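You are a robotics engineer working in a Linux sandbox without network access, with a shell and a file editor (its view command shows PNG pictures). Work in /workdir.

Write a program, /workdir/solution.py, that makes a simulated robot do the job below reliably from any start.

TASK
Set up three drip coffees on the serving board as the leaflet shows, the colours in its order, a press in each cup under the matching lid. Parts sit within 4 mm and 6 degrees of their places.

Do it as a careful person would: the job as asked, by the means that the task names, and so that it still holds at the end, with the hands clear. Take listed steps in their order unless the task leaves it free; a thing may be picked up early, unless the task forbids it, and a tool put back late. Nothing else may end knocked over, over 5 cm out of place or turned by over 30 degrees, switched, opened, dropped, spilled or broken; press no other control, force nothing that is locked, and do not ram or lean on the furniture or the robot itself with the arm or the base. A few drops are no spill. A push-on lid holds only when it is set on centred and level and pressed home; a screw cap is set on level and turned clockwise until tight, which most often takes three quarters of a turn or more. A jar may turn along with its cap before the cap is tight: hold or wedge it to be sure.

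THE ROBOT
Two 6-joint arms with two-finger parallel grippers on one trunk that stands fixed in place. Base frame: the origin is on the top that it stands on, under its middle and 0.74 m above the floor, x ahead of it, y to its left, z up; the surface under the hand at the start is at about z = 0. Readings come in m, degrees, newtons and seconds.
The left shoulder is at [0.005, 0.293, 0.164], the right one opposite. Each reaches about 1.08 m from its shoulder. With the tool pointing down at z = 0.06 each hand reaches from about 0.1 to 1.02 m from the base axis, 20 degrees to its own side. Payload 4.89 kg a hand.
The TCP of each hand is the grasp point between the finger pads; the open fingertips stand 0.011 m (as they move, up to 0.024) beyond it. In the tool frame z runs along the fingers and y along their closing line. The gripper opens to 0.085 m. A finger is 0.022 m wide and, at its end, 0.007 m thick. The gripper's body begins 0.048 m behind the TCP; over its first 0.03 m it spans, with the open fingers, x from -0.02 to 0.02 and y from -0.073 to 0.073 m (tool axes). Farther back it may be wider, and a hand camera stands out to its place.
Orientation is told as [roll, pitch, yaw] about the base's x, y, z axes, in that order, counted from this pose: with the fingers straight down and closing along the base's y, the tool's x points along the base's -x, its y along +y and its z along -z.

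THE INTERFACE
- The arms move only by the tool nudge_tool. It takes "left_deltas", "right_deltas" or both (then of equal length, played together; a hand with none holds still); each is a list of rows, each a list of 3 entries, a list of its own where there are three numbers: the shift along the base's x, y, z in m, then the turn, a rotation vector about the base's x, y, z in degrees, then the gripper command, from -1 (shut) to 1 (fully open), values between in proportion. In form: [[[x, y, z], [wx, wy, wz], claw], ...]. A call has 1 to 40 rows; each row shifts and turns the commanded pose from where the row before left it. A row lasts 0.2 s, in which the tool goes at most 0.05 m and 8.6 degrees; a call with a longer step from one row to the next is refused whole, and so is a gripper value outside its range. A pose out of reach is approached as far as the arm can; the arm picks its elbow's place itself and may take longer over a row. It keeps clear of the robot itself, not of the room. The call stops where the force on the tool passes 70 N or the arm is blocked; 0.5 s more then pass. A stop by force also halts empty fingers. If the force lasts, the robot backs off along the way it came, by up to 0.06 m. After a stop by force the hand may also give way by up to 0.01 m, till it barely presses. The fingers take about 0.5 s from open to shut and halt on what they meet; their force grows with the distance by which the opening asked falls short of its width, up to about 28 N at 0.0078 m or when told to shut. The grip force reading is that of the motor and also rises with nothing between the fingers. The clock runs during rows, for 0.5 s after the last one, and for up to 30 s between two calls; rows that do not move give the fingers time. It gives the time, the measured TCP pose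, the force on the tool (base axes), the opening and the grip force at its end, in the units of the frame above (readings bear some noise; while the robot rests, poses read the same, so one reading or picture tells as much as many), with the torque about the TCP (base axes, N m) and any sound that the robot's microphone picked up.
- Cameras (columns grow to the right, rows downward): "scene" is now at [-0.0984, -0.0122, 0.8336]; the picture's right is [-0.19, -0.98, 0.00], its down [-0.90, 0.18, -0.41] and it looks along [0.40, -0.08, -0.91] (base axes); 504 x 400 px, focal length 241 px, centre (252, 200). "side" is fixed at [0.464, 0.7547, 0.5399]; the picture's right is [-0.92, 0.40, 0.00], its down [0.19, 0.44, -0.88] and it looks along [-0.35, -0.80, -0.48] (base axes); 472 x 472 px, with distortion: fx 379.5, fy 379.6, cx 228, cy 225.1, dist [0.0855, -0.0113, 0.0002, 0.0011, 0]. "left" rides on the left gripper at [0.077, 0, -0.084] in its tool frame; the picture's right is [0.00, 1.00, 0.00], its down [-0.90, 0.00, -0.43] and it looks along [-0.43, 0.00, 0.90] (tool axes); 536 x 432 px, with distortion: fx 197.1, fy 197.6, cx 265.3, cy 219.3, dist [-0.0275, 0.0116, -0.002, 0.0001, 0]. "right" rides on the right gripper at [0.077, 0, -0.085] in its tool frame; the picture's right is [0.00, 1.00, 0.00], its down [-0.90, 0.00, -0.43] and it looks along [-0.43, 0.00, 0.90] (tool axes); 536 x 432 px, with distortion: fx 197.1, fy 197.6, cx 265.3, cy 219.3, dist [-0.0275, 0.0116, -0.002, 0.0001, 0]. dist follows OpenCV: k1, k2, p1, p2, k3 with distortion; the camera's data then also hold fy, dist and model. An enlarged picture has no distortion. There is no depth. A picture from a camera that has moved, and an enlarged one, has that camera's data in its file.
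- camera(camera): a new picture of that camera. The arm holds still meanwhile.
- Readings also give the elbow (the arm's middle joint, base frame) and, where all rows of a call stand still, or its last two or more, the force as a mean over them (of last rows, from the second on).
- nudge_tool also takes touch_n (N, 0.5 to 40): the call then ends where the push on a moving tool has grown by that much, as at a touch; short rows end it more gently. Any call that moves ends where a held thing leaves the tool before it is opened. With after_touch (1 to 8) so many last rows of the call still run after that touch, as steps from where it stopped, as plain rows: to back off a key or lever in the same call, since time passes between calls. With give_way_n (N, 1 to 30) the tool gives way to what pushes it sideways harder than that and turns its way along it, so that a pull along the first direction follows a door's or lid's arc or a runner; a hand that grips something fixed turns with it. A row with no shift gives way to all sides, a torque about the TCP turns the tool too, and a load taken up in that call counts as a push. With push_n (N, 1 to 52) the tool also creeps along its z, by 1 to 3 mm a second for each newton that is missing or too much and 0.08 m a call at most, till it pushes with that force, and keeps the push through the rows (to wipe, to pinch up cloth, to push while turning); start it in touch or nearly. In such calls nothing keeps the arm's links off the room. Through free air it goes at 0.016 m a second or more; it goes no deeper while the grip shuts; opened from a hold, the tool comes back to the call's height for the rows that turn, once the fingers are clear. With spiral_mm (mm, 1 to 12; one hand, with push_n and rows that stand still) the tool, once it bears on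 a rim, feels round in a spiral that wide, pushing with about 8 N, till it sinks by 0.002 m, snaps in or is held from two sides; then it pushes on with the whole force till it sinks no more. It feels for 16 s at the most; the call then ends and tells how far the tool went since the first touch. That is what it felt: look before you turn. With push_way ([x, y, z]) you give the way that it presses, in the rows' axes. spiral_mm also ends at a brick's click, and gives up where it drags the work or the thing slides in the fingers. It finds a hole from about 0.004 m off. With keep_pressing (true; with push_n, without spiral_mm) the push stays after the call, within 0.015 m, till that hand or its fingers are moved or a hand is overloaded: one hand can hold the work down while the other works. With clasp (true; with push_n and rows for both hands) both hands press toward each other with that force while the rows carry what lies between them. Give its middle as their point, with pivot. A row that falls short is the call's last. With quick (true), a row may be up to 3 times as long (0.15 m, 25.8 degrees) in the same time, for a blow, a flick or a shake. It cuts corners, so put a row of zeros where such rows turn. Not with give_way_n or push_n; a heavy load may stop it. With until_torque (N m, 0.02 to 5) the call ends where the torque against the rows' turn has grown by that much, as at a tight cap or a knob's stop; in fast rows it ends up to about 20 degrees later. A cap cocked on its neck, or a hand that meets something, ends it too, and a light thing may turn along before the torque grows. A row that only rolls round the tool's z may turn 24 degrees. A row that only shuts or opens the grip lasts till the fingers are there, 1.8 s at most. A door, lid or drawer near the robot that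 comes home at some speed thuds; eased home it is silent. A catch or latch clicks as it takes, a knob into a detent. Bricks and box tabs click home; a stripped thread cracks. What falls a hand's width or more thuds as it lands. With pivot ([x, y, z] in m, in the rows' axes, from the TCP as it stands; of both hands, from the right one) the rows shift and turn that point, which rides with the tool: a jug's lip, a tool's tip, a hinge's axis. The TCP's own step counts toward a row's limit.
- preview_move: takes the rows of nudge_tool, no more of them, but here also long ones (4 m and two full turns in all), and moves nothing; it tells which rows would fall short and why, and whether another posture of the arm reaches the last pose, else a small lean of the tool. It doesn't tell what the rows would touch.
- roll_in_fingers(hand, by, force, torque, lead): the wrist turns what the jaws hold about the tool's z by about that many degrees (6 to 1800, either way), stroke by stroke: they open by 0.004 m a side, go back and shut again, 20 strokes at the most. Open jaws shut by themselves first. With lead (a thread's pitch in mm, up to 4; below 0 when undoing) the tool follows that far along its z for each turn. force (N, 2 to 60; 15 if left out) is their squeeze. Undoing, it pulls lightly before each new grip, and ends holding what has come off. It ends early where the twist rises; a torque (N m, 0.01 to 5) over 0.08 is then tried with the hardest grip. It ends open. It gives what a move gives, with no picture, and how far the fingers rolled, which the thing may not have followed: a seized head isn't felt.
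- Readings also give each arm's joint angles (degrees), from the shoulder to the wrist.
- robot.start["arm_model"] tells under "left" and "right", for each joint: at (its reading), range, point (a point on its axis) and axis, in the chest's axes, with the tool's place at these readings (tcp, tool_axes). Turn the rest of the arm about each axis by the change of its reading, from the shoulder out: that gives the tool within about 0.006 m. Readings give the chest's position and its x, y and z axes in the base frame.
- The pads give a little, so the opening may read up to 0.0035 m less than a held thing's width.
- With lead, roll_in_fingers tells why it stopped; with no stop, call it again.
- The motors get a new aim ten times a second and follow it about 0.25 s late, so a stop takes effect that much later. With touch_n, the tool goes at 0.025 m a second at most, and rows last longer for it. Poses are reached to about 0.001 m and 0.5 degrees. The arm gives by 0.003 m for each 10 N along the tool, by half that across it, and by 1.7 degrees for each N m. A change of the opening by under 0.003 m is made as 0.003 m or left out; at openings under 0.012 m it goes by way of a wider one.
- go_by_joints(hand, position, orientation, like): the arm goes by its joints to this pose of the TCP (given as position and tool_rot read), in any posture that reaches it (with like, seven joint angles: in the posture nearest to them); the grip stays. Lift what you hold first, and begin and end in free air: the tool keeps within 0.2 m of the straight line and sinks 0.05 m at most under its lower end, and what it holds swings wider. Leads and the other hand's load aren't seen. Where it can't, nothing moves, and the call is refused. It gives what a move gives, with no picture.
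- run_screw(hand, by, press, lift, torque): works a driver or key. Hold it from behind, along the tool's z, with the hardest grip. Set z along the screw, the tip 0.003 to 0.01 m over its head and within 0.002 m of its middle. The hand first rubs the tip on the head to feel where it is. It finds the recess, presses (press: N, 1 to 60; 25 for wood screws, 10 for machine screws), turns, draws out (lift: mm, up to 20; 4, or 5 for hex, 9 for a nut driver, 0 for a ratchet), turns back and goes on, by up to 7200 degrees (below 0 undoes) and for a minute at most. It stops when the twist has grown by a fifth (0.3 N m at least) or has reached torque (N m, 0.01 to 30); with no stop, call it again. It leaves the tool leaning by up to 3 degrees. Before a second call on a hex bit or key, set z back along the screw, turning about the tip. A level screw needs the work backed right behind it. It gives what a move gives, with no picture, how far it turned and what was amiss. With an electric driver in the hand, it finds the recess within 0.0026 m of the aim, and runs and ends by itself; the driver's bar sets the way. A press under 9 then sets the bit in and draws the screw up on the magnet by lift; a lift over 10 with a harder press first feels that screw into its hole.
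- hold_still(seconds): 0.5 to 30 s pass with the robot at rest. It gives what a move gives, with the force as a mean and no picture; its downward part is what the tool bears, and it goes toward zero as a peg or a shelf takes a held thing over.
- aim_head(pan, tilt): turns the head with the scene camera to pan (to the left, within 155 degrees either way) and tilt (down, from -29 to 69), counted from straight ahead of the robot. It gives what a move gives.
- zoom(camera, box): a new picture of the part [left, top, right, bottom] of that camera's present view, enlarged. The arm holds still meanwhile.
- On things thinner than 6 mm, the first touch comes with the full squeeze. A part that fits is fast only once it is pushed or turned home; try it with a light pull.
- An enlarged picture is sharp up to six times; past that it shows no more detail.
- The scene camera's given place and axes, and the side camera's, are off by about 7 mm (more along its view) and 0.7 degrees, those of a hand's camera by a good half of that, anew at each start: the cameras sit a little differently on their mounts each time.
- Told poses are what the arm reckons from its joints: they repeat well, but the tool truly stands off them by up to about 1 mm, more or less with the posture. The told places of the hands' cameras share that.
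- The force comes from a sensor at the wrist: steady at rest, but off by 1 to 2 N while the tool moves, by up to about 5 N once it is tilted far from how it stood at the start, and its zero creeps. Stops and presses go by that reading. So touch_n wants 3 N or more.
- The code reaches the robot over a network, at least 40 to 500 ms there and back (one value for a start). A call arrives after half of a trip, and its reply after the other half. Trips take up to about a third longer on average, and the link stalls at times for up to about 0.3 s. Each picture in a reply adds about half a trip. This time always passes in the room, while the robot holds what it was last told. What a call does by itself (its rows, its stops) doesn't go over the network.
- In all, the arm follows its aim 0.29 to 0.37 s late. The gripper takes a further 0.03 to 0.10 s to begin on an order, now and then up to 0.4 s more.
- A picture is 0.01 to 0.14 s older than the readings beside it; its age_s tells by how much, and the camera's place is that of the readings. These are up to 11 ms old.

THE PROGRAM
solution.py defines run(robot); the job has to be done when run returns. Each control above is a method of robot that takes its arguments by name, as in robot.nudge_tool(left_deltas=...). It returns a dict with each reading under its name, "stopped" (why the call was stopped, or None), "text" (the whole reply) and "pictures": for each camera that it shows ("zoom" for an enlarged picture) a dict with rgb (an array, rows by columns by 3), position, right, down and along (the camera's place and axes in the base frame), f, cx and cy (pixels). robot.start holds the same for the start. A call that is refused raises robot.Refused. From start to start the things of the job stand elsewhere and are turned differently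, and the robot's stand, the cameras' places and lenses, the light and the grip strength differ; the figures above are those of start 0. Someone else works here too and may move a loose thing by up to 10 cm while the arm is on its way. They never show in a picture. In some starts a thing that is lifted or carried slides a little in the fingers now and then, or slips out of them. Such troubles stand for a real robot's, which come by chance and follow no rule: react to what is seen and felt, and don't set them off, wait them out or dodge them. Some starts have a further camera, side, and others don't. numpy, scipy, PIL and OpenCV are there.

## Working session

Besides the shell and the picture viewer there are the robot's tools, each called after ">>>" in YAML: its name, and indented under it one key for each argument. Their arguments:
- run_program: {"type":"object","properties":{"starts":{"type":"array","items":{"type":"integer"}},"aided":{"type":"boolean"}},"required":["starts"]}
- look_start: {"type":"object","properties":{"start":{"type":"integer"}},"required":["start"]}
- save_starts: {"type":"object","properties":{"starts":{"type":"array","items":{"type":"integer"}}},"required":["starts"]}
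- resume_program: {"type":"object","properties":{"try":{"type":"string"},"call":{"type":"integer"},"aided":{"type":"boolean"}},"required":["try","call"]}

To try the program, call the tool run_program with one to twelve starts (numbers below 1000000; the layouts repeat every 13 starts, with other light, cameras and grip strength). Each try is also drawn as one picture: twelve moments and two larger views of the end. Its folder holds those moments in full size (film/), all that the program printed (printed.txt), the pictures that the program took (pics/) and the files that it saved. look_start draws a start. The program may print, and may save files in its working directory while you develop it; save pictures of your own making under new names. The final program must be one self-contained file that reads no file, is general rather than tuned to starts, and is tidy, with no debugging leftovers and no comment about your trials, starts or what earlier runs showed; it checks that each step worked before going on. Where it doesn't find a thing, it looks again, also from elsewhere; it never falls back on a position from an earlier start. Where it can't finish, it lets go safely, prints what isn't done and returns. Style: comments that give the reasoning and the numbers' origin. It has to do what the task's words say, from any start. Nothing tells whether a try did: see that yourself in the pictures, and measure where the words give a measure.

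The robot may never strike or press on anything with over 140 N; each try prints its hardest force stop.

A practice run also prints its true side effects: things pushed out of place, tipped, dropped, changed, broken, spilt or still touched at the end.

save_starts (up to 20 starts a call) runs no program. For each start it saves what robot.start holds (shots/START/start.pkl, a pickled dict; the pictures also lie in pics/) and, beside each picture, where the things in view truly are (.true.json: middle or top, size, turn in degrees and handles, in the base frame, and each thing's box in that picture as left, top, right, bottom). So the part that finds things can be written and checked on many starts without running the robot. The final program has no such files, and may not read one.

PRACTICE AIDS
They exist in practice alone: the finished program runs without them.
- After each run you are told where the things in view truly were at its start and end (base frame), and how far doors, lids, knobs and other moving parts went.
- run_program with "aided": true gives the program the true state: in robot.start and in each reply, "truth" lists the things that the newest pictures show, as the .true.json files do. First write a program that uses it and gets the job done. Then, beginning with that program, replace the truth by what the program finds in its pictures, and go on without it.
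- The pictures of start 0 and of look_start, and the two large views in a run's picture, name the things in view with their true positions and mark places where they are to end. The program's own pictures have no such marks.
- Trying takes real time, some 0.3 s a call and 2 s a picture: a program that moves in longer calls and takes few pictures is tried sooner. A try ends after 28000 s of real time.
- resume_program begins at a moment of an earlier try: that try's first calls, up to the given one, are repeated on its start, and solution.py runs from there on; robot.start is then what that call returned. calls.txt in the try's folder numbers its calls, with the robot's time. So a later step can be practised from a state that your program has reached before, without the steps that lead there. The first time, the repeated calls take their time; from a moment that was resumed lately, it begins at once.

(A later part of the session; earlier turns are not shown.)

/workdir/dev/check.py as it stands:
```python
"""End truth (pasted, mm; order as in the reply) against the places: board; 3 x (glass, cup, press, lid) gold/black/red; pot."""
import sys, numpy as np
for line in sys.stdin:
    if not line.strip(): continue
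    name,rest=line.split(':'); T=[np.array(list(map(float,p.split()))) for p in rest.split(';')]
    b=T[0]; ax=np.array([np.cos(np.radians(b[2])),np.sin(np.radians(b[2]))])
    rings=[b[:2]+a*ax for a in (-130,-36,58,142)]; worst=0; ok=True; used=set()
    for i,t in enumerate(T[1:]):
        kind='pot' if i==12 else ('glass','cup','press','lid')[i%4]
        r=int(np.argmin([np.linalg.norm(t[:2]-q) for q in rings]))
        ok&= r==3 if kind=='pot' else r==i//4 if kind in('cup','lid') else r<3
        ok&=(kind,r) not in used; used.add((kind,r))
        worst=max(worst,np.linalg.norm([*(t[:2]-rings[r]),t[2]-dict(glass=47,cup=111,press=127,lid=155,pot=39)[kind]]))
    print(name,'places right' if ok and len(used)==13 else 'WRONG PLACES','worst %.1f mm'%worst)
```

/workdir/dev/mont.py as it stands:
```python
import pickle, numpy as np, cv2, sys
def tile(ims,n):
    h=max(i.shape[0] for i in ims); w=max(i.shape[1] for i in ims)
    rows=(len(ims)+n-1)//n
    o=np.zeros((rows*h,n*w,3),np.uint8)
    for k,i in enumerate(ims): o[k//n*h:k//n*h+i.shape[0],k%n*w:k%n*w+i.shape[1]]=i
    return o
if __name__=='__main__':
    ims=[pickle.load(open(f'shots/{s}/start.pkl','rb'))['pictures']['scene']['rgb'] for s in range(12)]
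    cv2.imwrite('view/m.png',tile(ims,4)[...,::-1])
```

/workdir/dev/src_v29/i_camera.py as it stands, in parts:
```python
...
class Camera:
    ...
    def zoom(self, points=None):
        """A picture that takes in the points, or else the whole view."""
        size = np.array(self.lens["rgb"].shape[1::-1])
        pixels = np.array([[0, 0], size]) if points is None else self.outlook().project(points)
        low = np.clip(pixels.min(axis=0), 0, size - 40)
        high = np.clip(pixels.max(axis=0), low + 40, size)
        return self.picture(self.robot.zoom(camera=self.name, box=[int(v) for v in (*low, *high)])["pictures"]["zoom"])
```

```bash
cd /workdir && sed -n 55,100p runs/030_start2611/calls.txt | tr '\n' ';'; echo; ls runs/030_start2611; python - <<'E'
import sys,glob,cv2; sys.path.insert(0,'dev')
from mont import tile
def sheet(fs,out,n=6):
    ims=[]
    for f in fs:
        i=cv2.imread(f); s=240/max(i.shape[:2]); i=cv2.resize(i,None,fx=s,fy=s,interpolation=cv2.INTER_AREA)
        cv2.putText(i,f.split('/')[-1][:3],(3,14),0,0.5,(0,255,255),1); ims.append(i)
    cv2.imwrite(out,tile(ims,n))
fs=sorted(glob.glob('runs/030_start2613/pics/*zoom.png'))
sheet(fs[-36:],'view/p2613.png')
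fs=sorted(glob.glob('runs/030_start2611/pics/*zoom.png'))
sheet([f for f in fs if 45<int(f.split('/')[-1][:3])<150][:24],'view/p2611.png')
E
```

```text
55 104.8 s zoom;56 109.1 s preview_move;57 109.5 s preview_move;58 118.0 s nudge_tool;59 118.4 s preview_move;60 123.1 s nudge_tool;61 123.5 s zoom;62 126.4 s nudge_tool;63 126.8 s zoom;64 128.5 s nudge_tool;65 131.2 s nudge_tool;66 132.6 s nudge_tool;67 134.8 s nudge_tool;68 135.5 s preview_move;69 139.8 s nudge_tool;70 140.2 s zoom;71 140.9 s zoom;72 144.0 s nudge_tool;73 145.4 s nudge_tool;74 148.3 s nudge_tool;75 149.8 s nudge_tool;76 152.1 s nudge_tool;77 152.6 s zoom;78 156.9 s preview_move;79 160.3 s nudge_tool;80 160.7 s zoom;81 163.1 s nudge_tool;82 163.6 s preview_move;83 167.9 s nudge_tool;84 169.4 s aim_head;85 169.9 s camera;86 170.6 s zoom;87 171.3 s zoom;88 172.4 s zoom;89 173.9 s zoom;90 175.2 s zoom;91 176.3 s zoom;92 177.7 s zoom;93 179.1 s preview_move;94 182.9 s nudge_tool;95 183.4 s zoom;96 184.8 s zoom;97 185.8 s zoom;98 190.0 s preview_move;99 193.4 s nudge_tool;100 193.9 s zoom;
calls.txt
film
film.png
pics
printed.txt
solution.py
```

View /workdir/view/p2613.png

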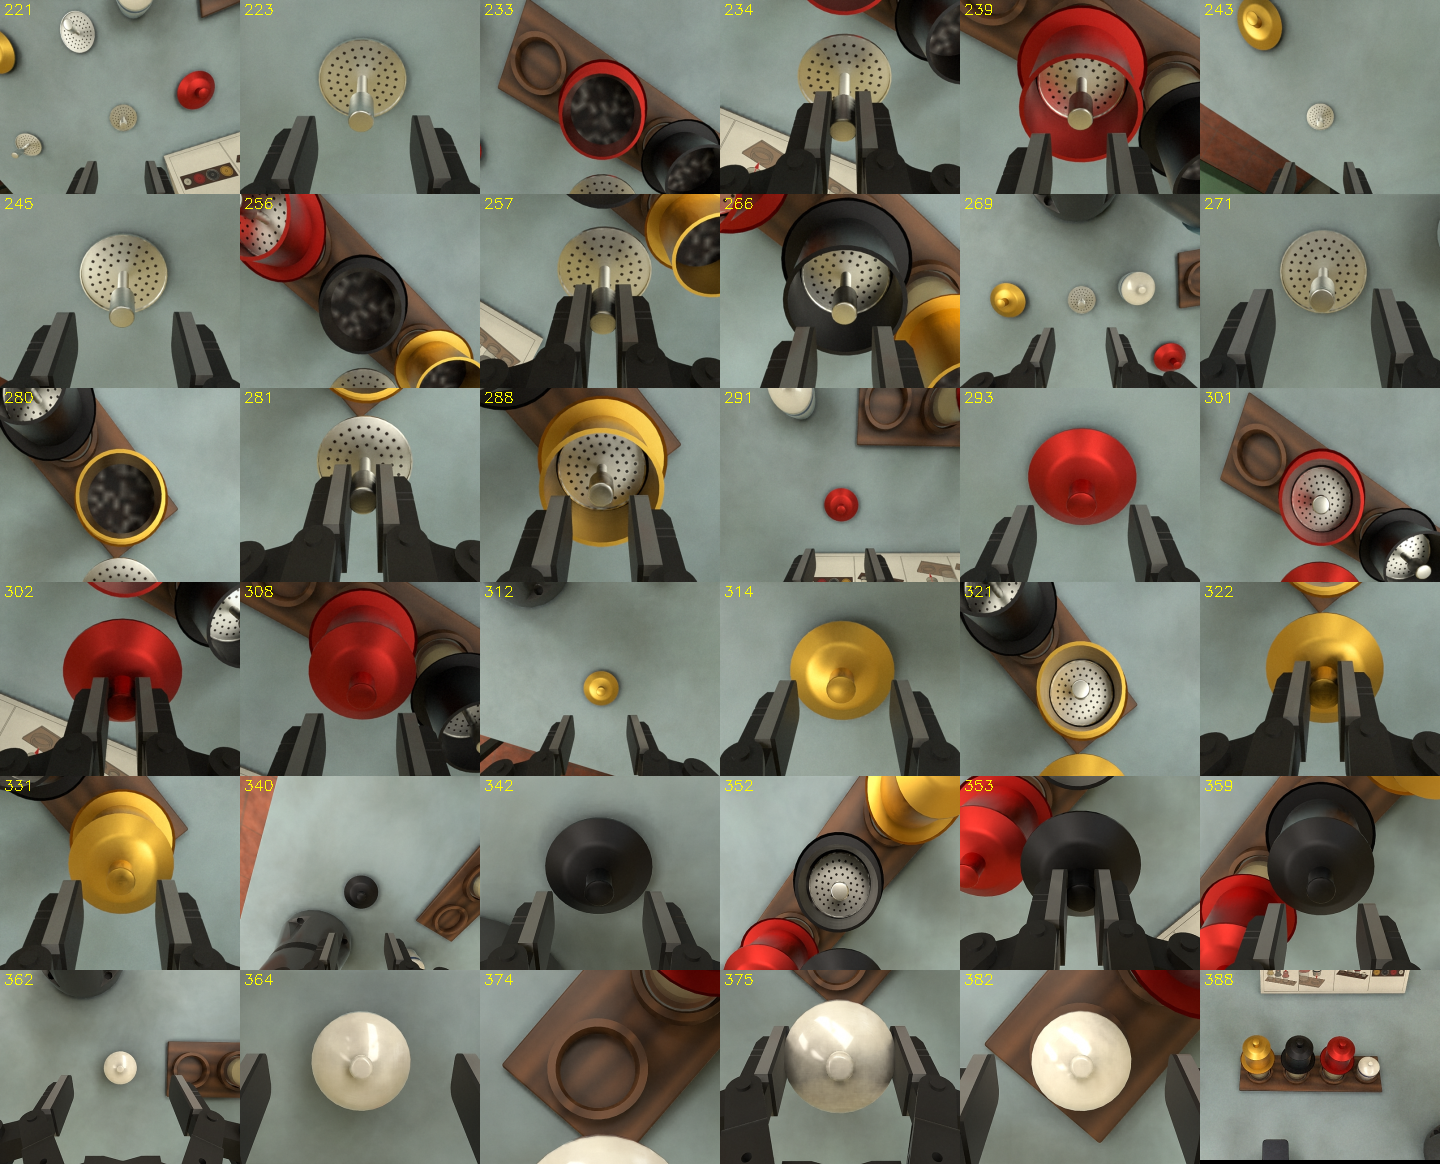

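```bash
cd /workdir && cat src/c_arm.py src/f_fit.py src/g_board.py; grep -n -i "start [0-9]\|trial\|debug\|earlier run\|truth\|open(\|pickle\|imwrite" solution.py
```

```text
# ---------------------------------------------------------------------------------------------
# The robot's shape, for telling how much room a pose leaves
# ---------------------------------------------------------------------------------------------

# Link lengths and sideways offsets, from robot.start["arm_model"].
SHOULDER_Z, UPPER_ARM, FOREARM = 0.164, 0.425, 0.392
UPPER_ARM_OFFSET, WRIST_OFFSET, WRIST_LINK, WRIST_TO_TCP = 0.138, 0.134, 0.100, 0.242
FULL_OPENING = 0.085
FINGERS_DOWN = np.diag([-1.0, 1.0, -1.0])   # the tool's axes at roll = pitch = yaw = 0
# The head's mast as balls (x, y, z, radius): its foot, the bracket across it, the pole leaning back.
MAST = np.array([[0, 0, 0.03, 0.05], [0, 0, 0.07, 0.05]] + [[x, 0, 0.095, 0.03] for x in (0.045, -0.05, -0.08, -0.11)]
                + [[-0.02 - 0.11 * t, 0, 0.12 + 0.7 * t, 0.035] for t in np.linspace(0, 1, 16)])


def tool_axes(yaw, lean=0.0):
    """The tool turned by yaw and leant about its closing line; a positive lean raises the camera."""
    return turn("z", yaw) @ turn("y", lean) @ FINGERS_DOWN


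def fingertip(opening):
    """How far the tips stand beyond the TCP. The fingers swing on 57 mm links, 11 to 24 mm."""
    return 0.024 - 0.057 + np.sqrt(0.057 ** 2 - (opening / 2 - 0.0063) ** 2)


def gripper_balls(opening):
    """The gripper as balls (x, y, z, radius) in the tool frame."""
    half, tip = opening / 2, fingertip(opening)
    finger = [(x, half + 0.005 + out, tip - back, 0.006)
              for x in (-0.006, 0.006) for back, out in ((0.005, 0), (0.015, 0.003), (0.027, 0.003))]
    elbow_y = 0.048 + 0.12 * opening
    finger += [(0, half + 0.017, tip - 0.047, 0.015), (0, (half + 0.017 + elbow_y) / 2, -0.06, 0.016),
               (0, elbow_y, -0.085, 0.017), (0, 0.015, -0.068, 0.021)]
    body = [(0, 0, -0.105, 0.04), (0, 0, -0.135, 0.04), (0, 0, -0.17, 0.04),
            (-0.043, 0, -0.082, 0.021), (-0.043, 0, -0.1, 0.021),      # the block opposite the camera
            (0.055, 0, -0.105, 0.015), (0.081, 0, -0.093, 0.023)]      # the camera and its bracket
    return np.array(finger + [(x, -y, z, r) for x, y, z, r in finger] + body)


def ball_chain(start, end, count, radius):
    """Balls along a link, for N poses at once: (N, count, 4)."""
    t = np.linspace(0, 1, count)[None, :, None]
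    centres = start[:, None] * (1 - t) + end[:, None] * t
    return np.concatenate([centres, np.full(centres.shape[:2] + (1,), radius)], axis=2)


def gap_between(a, b):
    """Smallest gap between two sets of balls, (N, A, 4) and (N or 1, B, 4), for each of N poses."""
    apart = np.linalg.norm(a[:, :, None, :3] - b[:, None, :, :3], axis=3)
    return (apart - a[:, :, None, 3] - b[:, None, :, 3]).min(axis=(1, 2))


@dataclass
class Body:
    """One arm at N poses: its balls, and whether each pose is within the joints' ranges."""
    root: np.ndarray      # base, shoulder housing and upper arm
    middle: np.ndarray    # elbow and forearm
    hand: np.ndarray      # wrist and gripper
    grip: np.ndarray      # the gripper alone
    bulk: np.ndarray      # the links as things in the room meet them, which is 25 mm thicker than they look
    reached: np.ndarray

    def balls(self):
        return np.concatenate([self.root, self.middle, self.hand], axis=1)


class ArmShape:
    """Inverse kinematics of one arm in its usual posture: elbow up, wrist ahead of the forearm."""

    def __init__(self, side, model):
        self.base = np.array(model["point"][0][:2] + [0.0])
        self.sign = 1.0 if side == "left" else -1.0    # the arms are mirror images

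    def polar(self, tcp, axes):
        """Heading of the arm's plane, and the wrist's distance from the base within that plane."""
        wrist = tcp - WRIST_TO_TCP * axes[..., 2] - self.base
        distance = np.maximum(np.hypot(wrist[..., 0], wrist[..., 1]), WRIST_OFFSET)
        heading = np.arctan2(wrist[..., 1], wrist[..., 0]) + self.sign * np.arcsin(WRIST_OFFSET / distance)
        return np.degrees(heading), np.sqrt(distance ** 2 - WRIST_OFFSET ** 2)

    def directions(self, heading):
        """Unit vectors along the arm's plane and toward the side that the shoulder stands out to."""
        c, s = np.cos(np.radians(heading)), np.sin(np.radians(heading))
        return np.stack([c, s, 0 * c], -1), self.sign * np.stack([s, -c, 0 * c], -1)

    def to_polar(self, tcp, axes):
        """A pose as heading, reach, height, twist (the tool's yaw counted from the heading) and lean."""
        heading, reach = self.polar(tcp, axes)
        yaw, lean, _ = Rotation.from_matrix(axes @ FINGERS_DOWN).as_euler("ZYX", degrees=True)
        return np.array([heading, reach, tcp[2], wrap(yaw - heading), lean])

    def from_polar(self, heading, reach, height, twist, lean):
        ahead, aside = self.directions(heading)
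        axes = tool_axes(heading + twist, lean)
        tcp = self.base + reach[..., None] * ahead + WRIST_OFFSET * aside + WRIST_TO_TCP * axes[..., 2]
        tcp[..., 2] = height
        return tcp, axes

    def body(self, tcp, axes, opening):
        heading, reach = self.polar(tcp, axes)
        ahead, aside = self.directions(heading)
        wrist = tcp - WRIST_TO_TCP * axes[:, :, 2]
        link = self.sign * unit(np.cross(aside, axes[:, :, 2]))
        wrist_root = wrist - WRIST_LINK * link
        hub = np.broadcast_to(self.base + SHOULDER_Z * UP, wrist.shape)
        out, up = ((wrist_root - hub) * ahead).sum(1), wrist_root[:, 2] - SHOULDER_Z
        span = np.hypot(out, up)
        bend = np.arccos(np.clip((span ** 2 - UPPER_ARM ** 2 - FOREARM ** 2) / (2 * UPPER_ARM * FOREARM), -1, 1))
        lift = np.arctan2(out, up) - np.arctan2(FOREARM * np.sin(bend), UPPER_ARM + FOREARM * np.cos(bend))
        elbow = hub + UPPER_ARM * (np.sin(lift)[:, None] * ahead + np.cos(lift)[:, None] * UP)
        twist = np.arctan2((axes[:, :, 1] * link).sum(1), -(axes[:, :, 0] * link).sum(1))
        # A few degrees inside the joints' ranges, and well away from the singular postures.
        reached = ((reach > 0.07) & (np.degrees(bend) > 20) & (np.degrees(bend) < 157)
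                   & (np.degrees(lift) > -88) & (np.abs(np.degrees(twist)) < 168) & (np.abs(heading) < 165))
        grip = gripper_balls(opening)
        grip = np.concatenate([tcp[:, None] + np.einsum("nij,kj->nki", axes, grip[:, :3]),
                               np.broadcast_to(grip[:, 3:], (len(tcp), len(grip), 1))], axis=2)
        offset = UPPER_ARM_OFFSET * aside
        root = [ball_chain(hub - 0.15 * UP, hub - 0.12 * UP, 2, 0.076), ball_chain(hub - 0.08 * UP, hub, 3, 0.062),
                ball_chain(hub + 0.05 * aside, hub + 0.155 * aside, 4, 0.062),
                ball_chain(hub + offset, elbow + offset, 10, 0.055)]
        middle = [ball_chain(elbow + 0.155 * aside, elbow, 4, 0.062),
                  ball_chain(elbow, wrist_root - WRIST_OFFSET * aside, 9, 0.046)]
        joints = [ball_chain(wrist_root - (WRIST_OFFSET + 0.01) * aside, wrist_root, 4, 0.044),
                  ball_chain(wrist_root - 0.02 * link, wrist, 4, 0.044),
                  ball_chain(wrist - 0.02 * axes[:, :, 2], wrist + 0.04 * axes[:, :, 2], 2, 0.044)]
        # The upper arm's lower end hangs down to a glass's rim, unless the arm leans well back.
        heel = self.base + offset + np.where(np.degrees(lift) < -23, 0.118, 0.098)[:, None] * UP
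        bulk = [balls + [0, 0, 0, 0.025] for balls in root[3:] + middle + joints] + [ball_chain(heel, heel, 1, 0.029)]
        groups = root, middle, joints + [grip], [grip], bulk
        return Body(*(np.concatenate(group, axis=1) for group in groups), reached)



# ---------------------------------------------------------------------------------------------
# Fitting a known shape's outline to the edges in a picture
# ---------------------------------------------------------------------------------------------

EDGE_CONTRAST = 0.02      # a step of this size in tone counts half; the grain stays well under it


class Picture:
    """An enlarged picture, which has no distortion. mount corrects the camera's told place."""

    def __init__(self, data, mount, error_per_metre, robot_balls):
        self.data, self.rgb, self.error_per_metre = data, data["rgb"], error_per_metre
        self.place(mount)
        # The robot hides what is behind it, save for the balls that stand for the camera itself.
        apart = np.linalg.norm(robot_balls[:, :3] - self.position, axis=1)
        self.blockers = robot_balls[apart > robot_balls[:, 3] + 0.02]

    @cached_property
    def tone(self):
        """The root evens out edges on black parts and edges on bright ones."""
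        return cv2.GaussianBlur(np.sqrt(self.rgb.astype(np.float32) / 255), (0, 0), 0.8)

    def place(self, mount):
        told = Rotation.from_matrix(np.column_stack([self.data[k] for k in ("right", "down", "along")]))
        self.position, self.axes = moved((np.array(self.data["position"]), told.as_matrix()), mount)

    def project(self, points):
        seen = (points - self.position) @ self.axes
        return [self.data["cx"], self.data["cy"]] + self.data["f"] * seen[..., :2] / np.maximum(seen[..., 2:], 1e-3)

    def sample(self, pixels, image=None):
        flat = pixels.reshape(-1, pixels.shape[-2], 2).astype(np.float32)
        values = cv2.remap(self.tone if image is None else image, flat, None, cv2.INTER_LINEAR,
                           borderMode=cv2.BORDER_REPLICATE)
        return values.reshape(pixels.shape[:-1] + (-1,))

    def pixel_size(self, point):
        return np.linalg.norm(point - self.position) / self.data["f"]

    def doubt(self, point):
        """How far off a place on the table may be: the camera's own error grows with the distance."""
        return self.error_per_metre * np.linalg.norm(point - self.position)

    def in_frame(self, points):
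        pixels = self.project(points)
        return ((pixels > 3) & (pixels < np.array(self.rgb.shape[1::-1]) - 4)).all(axis=-1)

    def looks_down_on(self, points):
        """In the frame, and seen at no more than 60 degrees from straight above."""
        return self.in_frame(points) & (unit(self.position - points)[..., 2] > 0.5)

    def shows(self, points):
        """Which points are in the frame and not behind the robot."""
        rays = points - self.position
        length = np.linalg.norm(rays, axis=1, keepdims=True)
        centres = self.blockers[:, :3] - self.position
        along = np.clip(rays / length @ centres.T, 0, length)
        miss_squared = (centres ** 2).sum(1) - 2 * along * (rays / length @ centres.T) + along ** 2
        return self.in_frame(points) & (miss_squared > self.blockers[:, 3] ** 2).all(axis=1)


def moved(pose, change):
    """A pose (origin, axes) after a shift and a turn (in radians), both along its own axes."""
    return pose[0] + pose[1] @ change[:3], pose[1] @ Rotation.from_rotvec(change[3:]).as_matrix()


def upright(origin, yaw=0.0):
    return np.array(origin, float), turn("z", yaw)


def placed(pose, points):
    return pose[0] + points @ pose[1].T


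def seen_from(pose, points):
    """Points of the base frame in the pose's own frame."""
    return (points - pose[0]) @ pose[1]


def circle(radius, z, count=48):
    """Points of a level circle and the tangents there, as rows (x, y, z, dx, dy, dz)."""
    angle = (np.arange(count) + 0.5) * 2 * np.pi / count
    c, s, one = np.cos(angle), np.sin(angle), np.ones(count)
    return np.column_stack([radius * c, radius * s, z * one, -s, c, 0 * one])


def cylinder(foot, radius, height):
    """Points round the foot and the top of an upright cylinder."""
    return foot + np.vstack([circle(radius, z, 16)[:, :3] for z in (0.0, height)])


def line(start, end, count):
    start, end = np.array(start, float), np.array(end, float)
    t = (np.arange(count)[:, None] + 0.5) / count
    return np.column_stack([start + t * (end - start), np.tile(unit(end - start), (count, 1))])


class Edges:
    """How much of an edge there is across an outline, at each of its points and up to reach pixels off."""

    def __init__(self, picture, pose, outline, reach):
        self.picture, self.points = picture, outline[:, :3]
        self.pixels = picture.project(placed(pose, self.points))
        along = unit(picture.project(placed(pose, self.points + 1e-4 * outline[:, 3:6])) - self.pixels)
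        self.normals = along[:, ::-1] * [1, -1]
        reach = int(np.ceil(2 * reach))
        self.offsets = np.arange(-reach, reach + 1) / 2
        spots = self.pixels[:, None] + (np.arange(-reach - 6, reach + 7) / 2)[:, None] * self.normals[:, None]
        before, on, after = (picture.sample(spots + step * along[:, None]) for step in (-1.5, 0, 1.5))
        tone = (before + on + after) / 3
        across = np.linalg.norm(tone[:, 4:] - tone[:, :-4], axis=2)
        lengthwise = np.linalg.norm(after - before, axis=2)[:, 2:-2] * 2 / 3
        # An edge runs along the outline and is a peak across it; a shadow's slow fade is none.
        self.contrast = np.maximum(across - lengthwise, 0)[:, 4:-4]
        self.slope = across[:, 3:-3]
        self.peaks = (across[:, 4:-4] >= across[:, 3:-5]) & (across[:, 4:-4] > across[:, 5:-3])
        self.strength = self.peaks * self.contrast ** 2 / (self.contrast ** 2 + EDGE_CONTRAST ** 2)

    def rates(self, pose):
        """Pixels across the outline per unit of each of the six changes of the pose."""
        moves = [self.picture.project(placed(moved(pose, 1e-5 * e), self.points)) - self.pixels for e in np.eye(6)]
        return (np.array(moves) * self.normals).sum(axis=2).T / 1e-5

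    def nearest(self, width):
        """For each point, the offset of the best edge within about width pixels, and its weight."""
        merit = self.strength * np.exp(-0.5 * (self.offsets / width) ** 2)
        rows, best = np.arange(len(merit)), merit.argmax(axis=1)
        low, top, high = (self.slope[rows, best + k] for k in range(3))
        fraction = np.clip(0.5 * (low - high) / np.minimum(low - 2 * top + high, -1e-6), -0.5, 0.5)
        return self.offsets[best] + fraction / 2, merit[rows, best]


@dataclass
class Fit:
    pose: tuple
    support: float        # the share of the visible outline that lies on an edge
    share_seen: float     # the share of the outline that neither the frame nor the robot cuts off
    edges: Edges = None

    @property
    def xy(self):
        return self.pose[0][:2]


def fit_outline(picture, outline_at, pose, spans, hidden=None):
    """Moves a shape until its outline lies on the picture's edges.

    outline_at gives the outline as seen from a point in the shape's frame. spans are how far each of
    the pose's six changes is searched, 0 where it is known. hidden tells which points are covered.
    """
    spans = np.array(spans, float)
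    free = spans > 0

    def edges_at(pose, reach):
        outline = outline_at(seen_from(pose, picture.position))
        points = placed(pose, outline[:, :3])
        seen = picture.shows(points)
        share = seen.mean()
        if hidden is not None:
            seen &= ~hidden(points)
        return (Edges(picture, pose, outline[seen], reach) if seen.sum() >= 15 else None), share

    # A search on ever finer grids cannot be caught by a near, wrong edge as a descent could.
    start, window = pose, spans
    per_axis = {1: 41, 2: 31, 3: 15}.get(free.sum(), 7)
    while True:
        edges, share = edges_at(pose, 1)
        if edges is None:
            return Fit(pose, 0.0, share)
        rates = edges.rates(pose)
        swing = np.percentile(np.abs(rates) * window, 90, axis=0)
        edges, _ = edges_at(pose, min(np.linalg.norm(swing), 70) + 2)
        step = 2 * swing.max() / (per_axis - 1)
        ticks = [np.linspace(-w, w, 2 * int(np.ceil(s / step - 0.01)) + 1) if w else [0.0]
                 for w, s in zip(window, swing)]
        changes = np.array(list(itertools.product(*ticks)))
        slack = max(0.5 * step, 0.7)
        # The edges are widened to the grid's step, so that none falls between two of its points.
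        blunt = ndimage.grey_dilation(edges.strength, structure=-0.25 * (np.arange(-40, 41)[None] / 2 / slack) ** 2)
        last = len(edges.offsets) - 1
        columns = np.clip(np.rint(2 * changes @ rates.T).astype(int) + last // 2, 0, last)
        pose = moved(pose, changes[blunt[np.arange(len(rates)), columns].sum(axis=1).argmax()])
        if step < 1.5:
            break
        window = np.minimum(window, window * 1.5 * step / np.maximum(swing, 1e-9))

    for width in (1.5, 1.0, 1.0, 0.8):
        edges, share = edges_at(pose, 3)
        if edges is None:
            return Fit(pose, 0.0, share)
        offsets, weights = edges.nearest(width)
        rates = edges.rates(pose)[:, free]
        gone = np.concatenate([seen_from(start, pose[0]), Rotation.from_matrix(start[1].T @ pose[1]).as_rotvec()])
        pull = 1.0 / spans[free] ** 2       # toward the start, for what the outline does not tell
        change = np.zeros(6)
        change[free] = np.linalg.solve(rates.T * weights @ rates + np.diag(pull),
                                       rates.T * weights @ offsets - pull * gone[free])
        pose = moved(pose, change)
    edges, share = edges_at(pose, 3)
    return Fit(pose, 0.0, share) if edges is None else Fit(pose, edges.nearest(1.0)[1].mean(), share, edges)


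def slab_outline(eye):
    """The slab's edge against the table."""
    pieces = []
    for axis, sign in itertools.product((0, 1), (-1, 1)):
        start, end = np.array(BOARD_HALF + (SLAB_Z,)), np.array(BOARD_HALF + (SLAB_Z,))
        start[axis] = end[axis] = sign * BOARD_HALF[axis]
        start[1 - axis] *= -1
        if sign * eye[axis] > BOARD_HALF[axis]:      # this side's face shows, so its foot meets the table
            start[2] = end[2] = 0.0
        pieces.append(line(start, end, (20, 60)[axis]))
    return np.vstack(pieces)


def board_outline(eye):
    rings = [circle(radius, RING_Z, 40) + [along, 0, 0, 0, 0, 0] for along, *radii in RINGS for radius in radii]
    return np.vstack([slab_outline(eye)] + rings)


def fit_board(picture, board, within, world):
    start = upright(at_height(board, 0), board[2])
    return fit_outline(picture, board_outline, start, (within, within, 0, 0, 0, within / 0.25), world.cover(picture))


def flat_place(pose):
    return np.array([*pose[0][:2], np.degrees(np.arctan2(pose[1][1, 0], pose[1][0, 0]))])


def fit_mount(pictures, board, world):
    """A hand camera's mounting error and the board's place, from views of the board from several sides.

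    Gives also the worst view's support. Each view is first fitted by itself, to find the right edges;
    there the camera's error shows as a shift of the board, in height too.
    """
    poses, guess = [], np.concatenate([np.zeros(6), board])
    for picture in pictures:
        pose = fit_board(picture, board, 0.025, world).pose
        poses.append(fit_outline(picture, board_outline, pose, (0.02, 0.02, 0.02, 0, 0, 0), world.cover(picture)).pose)
    usual_error = np.array([0.004] * 3 + [0.007] * 3)       # as the robot's description gives it

    def board_pose(values):
        return upright(at_height(values[6:8], 0), values[8])

    for width in (3.0, 3.0, 2.0, 2.0, 1.5, 1.0, 1.0, 0.8):
        matches = []
        for picture, pose in zip(pictures, poses):
            outline = board_outline(seen_from(pose, picture.position))
            points = placed(pose, outline[:, :3])
            edges = Edges(picture, pose, outline[picture.shows(points) & ~world.covers(points, picture.position)], 7)
            matches.append((edges, *edges.nearest(width)))

        def misses(values):
            rows = [values[:6] / usual_error]
            for edges, offsets, weights in matches:
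                edges.picture.place(values[:6])
                shift = edges.picture.project(placed(board_pose(values), edges.points)) - edges.pixels
                rows.append(((shift * edges.normals).sum(axis=1) - offsets) * np.sqrt(weights))
            return np.concatenate(rows)

        guess = least_squares(misses, guess, x_scale=[*usual_error, 0.004, 0.004, 1.0], loss="soft_l1").x
        misses(guess)
        poses = [board_pose(guess)] * len(pictures)
    return guess[:6], guess[6:], min(weights.mean() for _, _, weights in matches)
1235:    def in_the_open(spots):
1246:    is_open = in_the_open(coarse.reshape(-1, 2)).reshape(coarse.shape[:2]).astype(np.uint8)
1256:    fits = [fit for fit in fits if fit.share_seen > 0.7 and in_the_open(fit.xy[None])]
```

View /workdir/view/p2611.png

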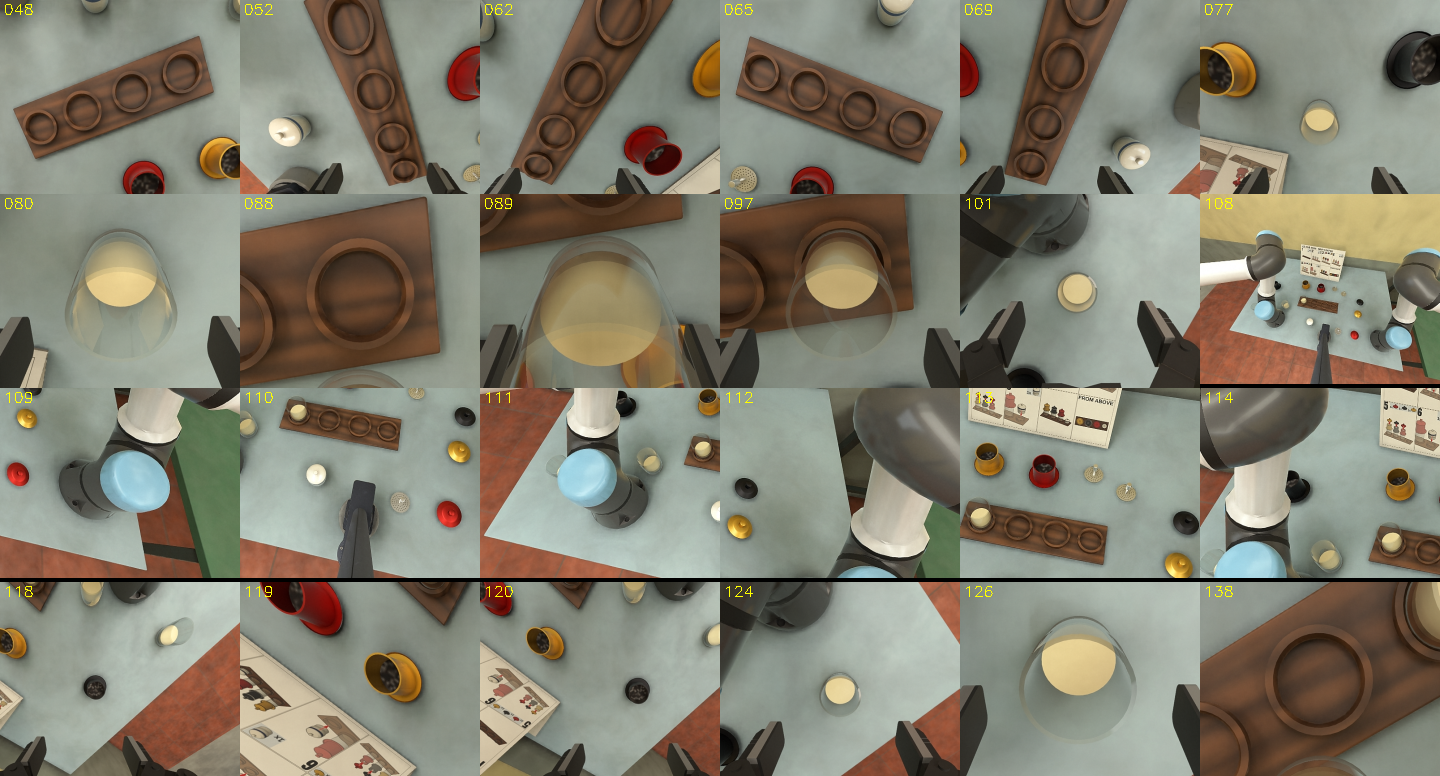

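>>> run_program:
  starts: [2615,40001,77777,123456,555555,987654]

```text
start 2615: the program ran to its end; ended at 655 s after 364 calls; force stops 0; side effects: none; picture: runs/031_start2615/film.png
truly, at the start (base frame, m): serving board middle [0.255, 0.088, 0.01], turned -87.0 degrees; coffee glass middle [0.474, 0.396, 0.039], turned -120.0 degrees; gold phin cup middle [0.445, 0.261, 0.032], turned 134.0 degrees; phin press middle [0.107, 0.124, 0.023], turned -161.0 degrees; gold phin lid middle [0.305, -0.18, 0.019], turned 33.0 degrees; coffee glass middle [0.17, 0.573, 0.039], turned 176.0 degrees; black phin cup middle [0.26, 0.448, 0.032], turned -23.0 degrees; phin press middle [0.488, -0.329, 0.023], turned 74.0 degrees; black phin lid middle [0.135, -0.2, 0.019], turned -93.0 degrees; coffee glass middle [0.101, 0.262, 0.039], turned 163.0 degrees; red phin cup middle [0.456, 0.054, 0.032], turned -62.0 degrees; phin press middle [0.178, -0.355, 0.023], turned -162.0 degrees; red phin lid middle [0.439, -0.103, 0.019], turned 120.0 degrees; sugar pot middle [0.357, 0.034, 0.031], turned 92.0 degrees; leaflet middle [0.648, -0.007, 0.133], turned -86.0 degrees
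truly, at the end (base frame, m): serving board middle [0.255, 0.088, 0.01], turned -87.0 degrees; coffee glass middle [0.258, 0.029, 0.047], turned -171.0 degrees; gold phin cup middle [0.245, 0.216, 0.111], turned 133.0 degrees; phin press middle [0.252, 0.124, 0.127], turned -150.0 degrees; gold phin lid middle [0.246, 0.216, 0.155], turned 62.0 degrees; coffee glass middle [0.246, 0.217, 0.047], turned 135.0 degrees; black phin cup middle [0.252, 0.124, 0.111], turned -62.0 degrees; phin press middle [0.256, 0.029, 0.127], turned 74.0 degrees; black phin lid middle [0.252, 0.124, 0.155], turned -63.0 degrees; coffee glass middle [0.253, 0.124, 0.047], turned 153.0 degrees; red phin cup middle [0.257, 0.029, 0.111], turned -72.0 degrees; phin press middle [0.244, 0.215, 0.127], turned -173.0 degrees; red phin lid middle [0.257, 0.029, 0.155], turned 141.0 degrees; sugar pot middle [0.262, -0.055, 0.039], turned 61.0 degrees; burner ear middle [0.241, -0.926, 0.05], turned 90.0 degrees; burner ear middle [0.239, -1.004, 0.05], turned -90.0 degrees
Done: three drip coffees and the sugar pot stand on the board.

start 40001: the program ran to its end; ended at 572 s after 334 calls; force stops 0; side effects: none; picture: runs/031_start40001/film.png
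truly, at the start (base frame, m): serving board middle [0.267, -0.089, 0.01], turned -91.0 degrees; coffee glass middle [0.523, 0.252, 0.039], turned -136.0 degrees; gold phin cup middle [0.403, -0.036, 0.032], turned -134.0 degrees; phin press middle [0.413, -0.428, 0.023], turned -5.0 degrees; gold phin lid middle [0.243, -0.577, 0.019], turned 49.0 degrees; coffee glass middle [0.401, 0.18, 0.039], turned 109.0 degrees; black phin cup middle [0.156, 0.317, 0.032], turned -84.0 degrees; phin press middle [0.266, -0.446, 0.023], turned 77.0 degrees; black phin lid middle [0.087, -0.274, 0.019], turned 97.0 degrees; coffee glass middle [0.117, 0.086, 0.039], turned -10.0 degrees; red phin cup middle [0.087, -0.147, 0.032], turned 50.0 degrees; phin press middle [0.398, -0.628, 0.023], turned 58.0 degrees; red phin lid middle [0.411, -0.295, 0.019], turned -46.0 degrees; sugar pot middle [0.258, -0.354, 0.031], turned 126.0 degrees; leaflet middle [0.616, -0.167, 0.133], turned -90.0 degrees; burner ear middle [0.24, -1.126, 0.05], turned 90.0 degrees
truly, at the end (base frame, m): serving board middle [0.267, -0.089, 0.01], turned -91.0 degrees; coffee glass middle [0.267, -0.147, 0.047], turned -176.0 degrees; gold phin cup middle [0.268, 0.043, 0.111], turned -134.0 degrees; phin press middle [0.266, -0.145, 0.127], turned 46.0 degrees; gold phin lid middle [0.268, 0.044, 0.155], turned 169.0 degrees; coffee glass middle [0.267, -0.053, 0.047], turned 79.0 degrees; black phin cup middle [0.267, -0.053, 0.111], turned -75.0 degrees; black phin lid middle [0.267, -0.053, 0.155], turned 107.0 degrees; coffee glass middle [0.269, 0.042, 0.047], turned 10.0 degrees; red phin cup middle [0.267, -0.146, 0.111], turned 61.0 degrees; phin press middle [0.267, -0.052, 0.127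], turned 148.0 degrees; red phin lid middle [0.267, -0.146, 0.155], turned -15.0 degrees; sugar pot middle [0.265, -0.23, 0.039], turned 86.0 degrees
Done: three drip coffees and the sugar pot stand on the board.

start 77777: the program ran to its end; ended at 519 s after 319 calls; force stops 0; side effects: none; picture: runs/031_start77777/film.png
truly, at the start (base frame, m): serving board middle [0.25, 0.1, 0.01], turned -90.0 degrees; coffee glass middle [0.151, 0.535, 0.039], turned 145.0 degrees; gold phin cup middle [0.422, 0.258, 0.032], turned -88.0 degrees; phin press middle [0.063, -0.101, 0.023], turned 97.0 degrees; gold phin lid middle [0.232, -0.253, 0.019], turned -127.0 degrees; coffee glass middle [0.177, 0.367, 0.039], turned -154.0 degrees; black phin cup middle [0.357, 0.543, 0.032], turned 76.0 degrees; phin press middle [0.445, -0.028, 0.023], turned -99.0 degrees; black phin lid middle [0.347, -0.27, 0.019], turned 55.0 degrees; coffee glass middle [0.468, 0.412, 0.039], turned 18.0 degrees; red phin cup middle [0.413, 0.103, 0.032], turned 158.0 degrees; phin press middle [0.406, -0.118, 0.023], turned 27.0 degrees; red phin lid middle [0.059, -0.228, 0.019], turned 123.0 degrees; sugar pot middle [0.081, 0.13, 0.031], turned -13.0 degrees; leaflet middle [0.645, 0.148, 0.133], turned -93.0 degrees
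truly, at the end (base frame, m): serving board middle [0.25, 0.1, 0.01], turned -90.0 degrees; coffee glass middle [0.25, 0.135, 0.047], turned 175.0 degrees; gold phin cup middle [0.25, 0.231, 0.111], turned -85.0 degrees; phin press middle [0.25, 0.136, 0.127], turned 88.0 degrees; gold phin lid middle [0.25, 0.232, 0.155], turned -156.0 degrees; coffee glass middle [0.25, 0.042, 0.047], turned -75.0 degrees; black phin cup middle [0.25, 0.136, 0.111], turned 6.0 degrees; phin press middle [0.25, 0.043, 0.127], turned -99.0 degrees; black phin lid middle [0.25, 0.136, 0.155], turned 65.0 degrees; coffee glass middle [0.25, 0.23, 0.047], turned -2.0 degrees; red phin cup middle [0.25, 0.042, 0.111], turned 148.0 degrees; phin press middle [0.25, 0.231, 0.127], turned 27.0 degrees; red phin lid middle [0.25, 0.042, 0.155], turned 143.0 degrees; sugar pot middle [0.249, -0.042, 0.039], turned -33.0 degrees; burner ear middle [0.24, -0.926, 0.05], turned 90.0 degrees; burner ear middle [0.239, -1.004, 0.05], turned -90.0 degrees
Done: three drip coffees and the sugar pot stand on the board.

start 123456: the program ran to its end; ended at 533 s after 338 calls; force stops 0; side effects: none; picture: runs/031_start123456/film.png
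truly, at the start (base frame, m): serving board middle [0.262, -0.103, 0.01], turned -91.0 degrees; coffee glass middle [0.49, 0.273, 0.039], turned -114.0 degrees; gold phin cup middle [0.289, 0.39, 0.032], turned 45.0 degrees; phin press middle [0.133, -0.267, 0.023], turned -1.0 degrees; gold phin lid middle [0.168, -0.518, 0.019], turned 125.0 degrees; coffee glass middle [0.15, 0.326, 0.039], turned -119.0 degrees; black phin cup middle [0.109, 0.115, 0.032], turned -13.0 degrees; phin press middle [0.203, -0.416, 0.023], turned 158.0 degrees; black phin lid middle [0.383, -0.065, 0.019], turned 20.0 degrees; coffee glass middle [0.415, 0.091, 0.039], turned -81.0 degrees; red phin cup middle [0.109, -0.074, 0.032], turned 171.0 degrees; phin press middle [0.42, -0.271, 0.023], turned -62.0 degrees; red phin lid middle [0.367, -0.539, 0.019], turned -166.0 degrees; sugar pot middle [0.416, -0.15, 0.031], turned 175.0 degrees; leaflet middle [0.623, -0.001, 0.133], turned -84.0 degrees; burner ear middle [0.241, -1.126, 0.05], turned 90.0 degrees
truly, at the end (base frame, m): serving board middle [0.262, -0.103, 0.01], turned -91.0 degrees; coffee glass middle [0.263, -0.067, 0.047], turned -145.0 degrees; gold phin cup middle [0.264, 0.028, 0.111], turned -15.0 degrees; phin press middle [0.263, -0.068, 0.127], turned 89.0 degrees; gold phin lid middle [0.265, 0.027, 0.155], turned 175.0 degrees; coffee glass middle [0.261, -0.162, 0.047], turned -120.0 degrees; black phin cup middle [0.263, -0.068, 0.111], turned -42.0 degrees; phin press middle [0.265, 0.027, 0.127], turned -133.0 degrees; black phin lid middle [0.263, -0.068, 0.155], turned 21.0 degrees; coffee glass middle [0.264, 0.027, 0.047], turned -91.0 degrees; red phin cup middle [0.261, -0.162, 0.111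], turned 111.0 degrees; phin press middle [0.261, -0.162, 0.127], turned -42.0 degrees; red phin lid middle [0.261, -0.162, 0.155], turned -106.0 degrees; sugar pot middle [0.26, -0.246, 0.039], turned -155.0 degrees
Done: three drip coffees and the sugar pot stand on the board.

start 555555: the program ran to its end; ended at 588 s after 329 calls; force stops 0; side effects: none; picture: runs/031_start555555/film.png
truly, at the start (base frame, m): serving board middle [0.267, -0.089, 0.01], turned -91.0 degrees; coffee glass middle [0.523, 0.252, 0.039], turned -136.0 degrees; gold phin cup middle [0.403, -0.036, 0.032], turned -134.0 degrees; phin press middle [0.413, -0.428, 0.023], turned -4.0 degrees; gold phin lid middle [0.243, -0.577, 0.019], turned 49.0 degrees; coffee glass middle [0.401, 0.18, 0.039], turned 109.0 degrees; black phin cup middle [0.156, 0.317, 0.032], turned -84.0 degrees; phin press middle [0.266, -0.446, 0.023], turned 77.0 degrees; black phin lid middle [0.087, -0.274, 0.019], turned 97.0 degrees; coffee glass middle [0.117, 0.086, 0.039], turned -10.0 degrees; red phin cup middle [0.087, -0.147, 0.032], turned 50.0 degrees; phin press middle [0.398, -0.628, 0.023], turned 58.0 degrees; red phin lid middle [0.411, -0.295, 0.019], turned -46.0 degrees; sugar pot middle [0.258, -0.354, 0.031], turned 126.0 degrees; leaflet middle [0.616, -0.167, 0.133], turned -90.0 degrees
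truly, at the end (base frame, m): serving board middle [0.267, -0.089, 0.01], turned -91.0 degrees; coffee glass middle [0.266, -0.147, 0.047], turned -176.0 degrees; gold phin cup middle [0.27, 0.042, 0.111], turned -135.0 degrees; phin press middle [0.267, -0.145, 0.127], turned 45.0 degrees; gold phin lid middle [0.27, 0.042, 0.155], turned 168.0 degrees; coffee glass middle [0.267, -0.052, 0.047], turned 79.0 degrees; black phin cup middle [0.267, -0.053, 0.111], turned -113.0 degrees; phin press middle [0.27, 0.042, 0.127], turned 126.0 degrees; black phin lid middle [0.268, -0.053, 0.155], turned 97.0 degrees; coffee glass middle [0.27, 0.041, 0.047], turned -10.0 degrees; red phin cup middle [0.266, -0.146, 0.111], turned 60.0 degrees; phin press middle [0.267, -0.052, 0.127], turned 147.0 degrees; red phin lid middle [0.266, -0.145, 0.155], turned -16.0 degrees; sugar pot middle [0.265, -0.232, 0.039], turned 77.0 degrees
Done: three drip coffees and the sugar pot stand on the board.

start 987654: the program ran to its end; ended at 558 s after 360 calls; force stops 0; side effects: none; picture: runs/031_start987654/film.png
truly, at the start (base frame, m): serving board middle [0.239, 0.088, 0.01], turned -89.0 degrees; coffee glass middle [0.383, 0.433, 0.039], turned 177.0 degrees; gold phin cup middle [0.363, 0.317, 0.032], turned 152.0 degrees; phin press middle [0.116, -0.005, 0.023], turned 116.0 degrees; gold phin lid middle [0.361, -0.075, 0.019], turned -23.0 degrees; coffee glass middle [0.04, 0.169, 0.039], turned 99.0 degrees; black phin cup middle [0.45, 0.551, 0.032], turned 20.0 degrees; phin press middle [0.233, -0.219, 0.023], turned -59.0 degrees; black phin lid middle [0.357, -0.192, 0.019], turned 80.0 degrees; coffee glass middle [0.246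, 0.362, 0.039], turned -89.0 degrees; red phin cup middle [0.422, 0.159, 0.032], turned 147.0 degrees; phin press middle [0.162, -0.34, 0.023], turned -179.0 degrees; red phin lid middle [0.124, -0.098, 0.019], turned 86.0 degrees; sugar pot middle [0.401, 0.028, 0.031], turned 5.0 degrees; leaflet middle [0.646, 0.078, 0.133], turned -86.0 degrees
truly, at the end (base frame, m): serving board middle [0.239, 0.088, 0.01], turned -89.0 degrees; coffee glass middle [0.236, 0.218, 0.047], turned -173.0 degrees; gold phin cup middle [0.237, 0.218, 0.111], turned 132.0 degrees; phin press middle [0.242, 0.031, 0.127], turned 117.0 degrees; gold phin lid middle [0.236, 0.219, 0.155], turned -22.0 degrees; coffee glass middle [0.238, 0.123, 0.047], turned 119.0 degrees; black phin cup middle [0.239, 0.123, 0.111], turned -54.0 degrees; phin press middle [0.239, 0.123, 0.127], turned -28.0 degrees; black phin lid middle [0.238, 0.123, 0.155], turned 110.0 degrees; coffee glass middle [0.24, 0.031, 0.047], turned -85.0 degrees; red phin cup middle [0.241, 0.031, 0.111], turned 138.0 degrees; phin press middle [0.237, 0.218, 0.127], turned -173.0 degrees; red phin lid middle [0.242, 0.031, 0.155], turned 87.0 degrees; sugar pot middle [0.241, -0.054, 0.039], turned 10.0 degrees; burner ear middle [0.24, -0.926, 0.05], turned 90.0 degrees; burner ear middle [0.239, -1.004, 0.05], turned -90.0 degrees
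Done: three drip coffees and the sugar pot stand on the board.
```

```bash
cd /workdir && python dev/check.py <<'E'
2615: 255 88 -87; 258 29 47; 245 216 111; 252 124 127; 246 216 155; 246 217 47; 252 124 111; 256 29 127; 252 124 155; 253 124 47; 257 29 111; 244 215 127; 257 29 155; 262 -55 39
77777: 250 100 -90; 250 135 47; 250 231 111; 250 136 127; 250 232 155; 250 42 47; 250 136 111; 250 43 127; 250 136 155; 250 230 47; 250 42 111; 250 231 127; 250 42 155; 249 -42 39
123456: 262 -103 -91; 263 -67 47; 264 28 111; 263 -68 127; 265 27 155; 261 -162 47; 263 -68 111; 265 27 127; 263 -68 155; 264 27 47; 261 -162 111; 261 -162 127; 261 -162 155; 260 -246 39
555555: 267 -89 -91; 266 -147 47; 270 42 111; 267 -145 127; 270 42 155; 267 -52 47; 267 -53 111; 270 42 127; 268 -53 155; 270 41 47; 266 -146 111; 267 -52 127; 266 -145 155; 265 -232 39
987654: 239 88 -89; 236 218 47; 237 218 111; 242 31 127; 236 219 155; 238 123 47; 239 123 111; 239 123 127; 238 123 155; 240 31 47; 241 31 111; 237 218 127; 242 31 155; 241 -54 39
E
python - <<'E'
import sys,glob,cv2; sys.path.insert(0,'dev')
from mont import tile
ims=[]
for f in sorted(glob.glob('runs/031_start40001/pics/*zoom.png'))[-24:]:
    i=cv2.imread(f); s=220/max(i.shape[:2]); i=cv2.resize(i,None,fx=s,fy=s,interpolation=cv2.INTER_AREA)
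    cv2.putText(i,f.split('/')[-1][:3],(3,14),0,0.5,(0,255,255),1); ims.append(i)
cv2.imwrite('view/p40001.png',tile(ims,6))
E
grep -n -i "worst\|place" shots/2/pics/*scene*.true.json 2>/dev/null | head -3; ls shots/2/pics | head
```

```text
2615 places right worst 5.1 mm
77777 places right worst 2.0 mm
123456 places right worst 1.1 mm
555555 places right worst 2.2 mm
987654 places right worst 2.2 mm
000_left.json
000_left.png
000_left.true.json
000_right.json
000_right.png
000_right.true.json
000_scene.json
000_scene.png
000_scene.true.json
000_side.json
```

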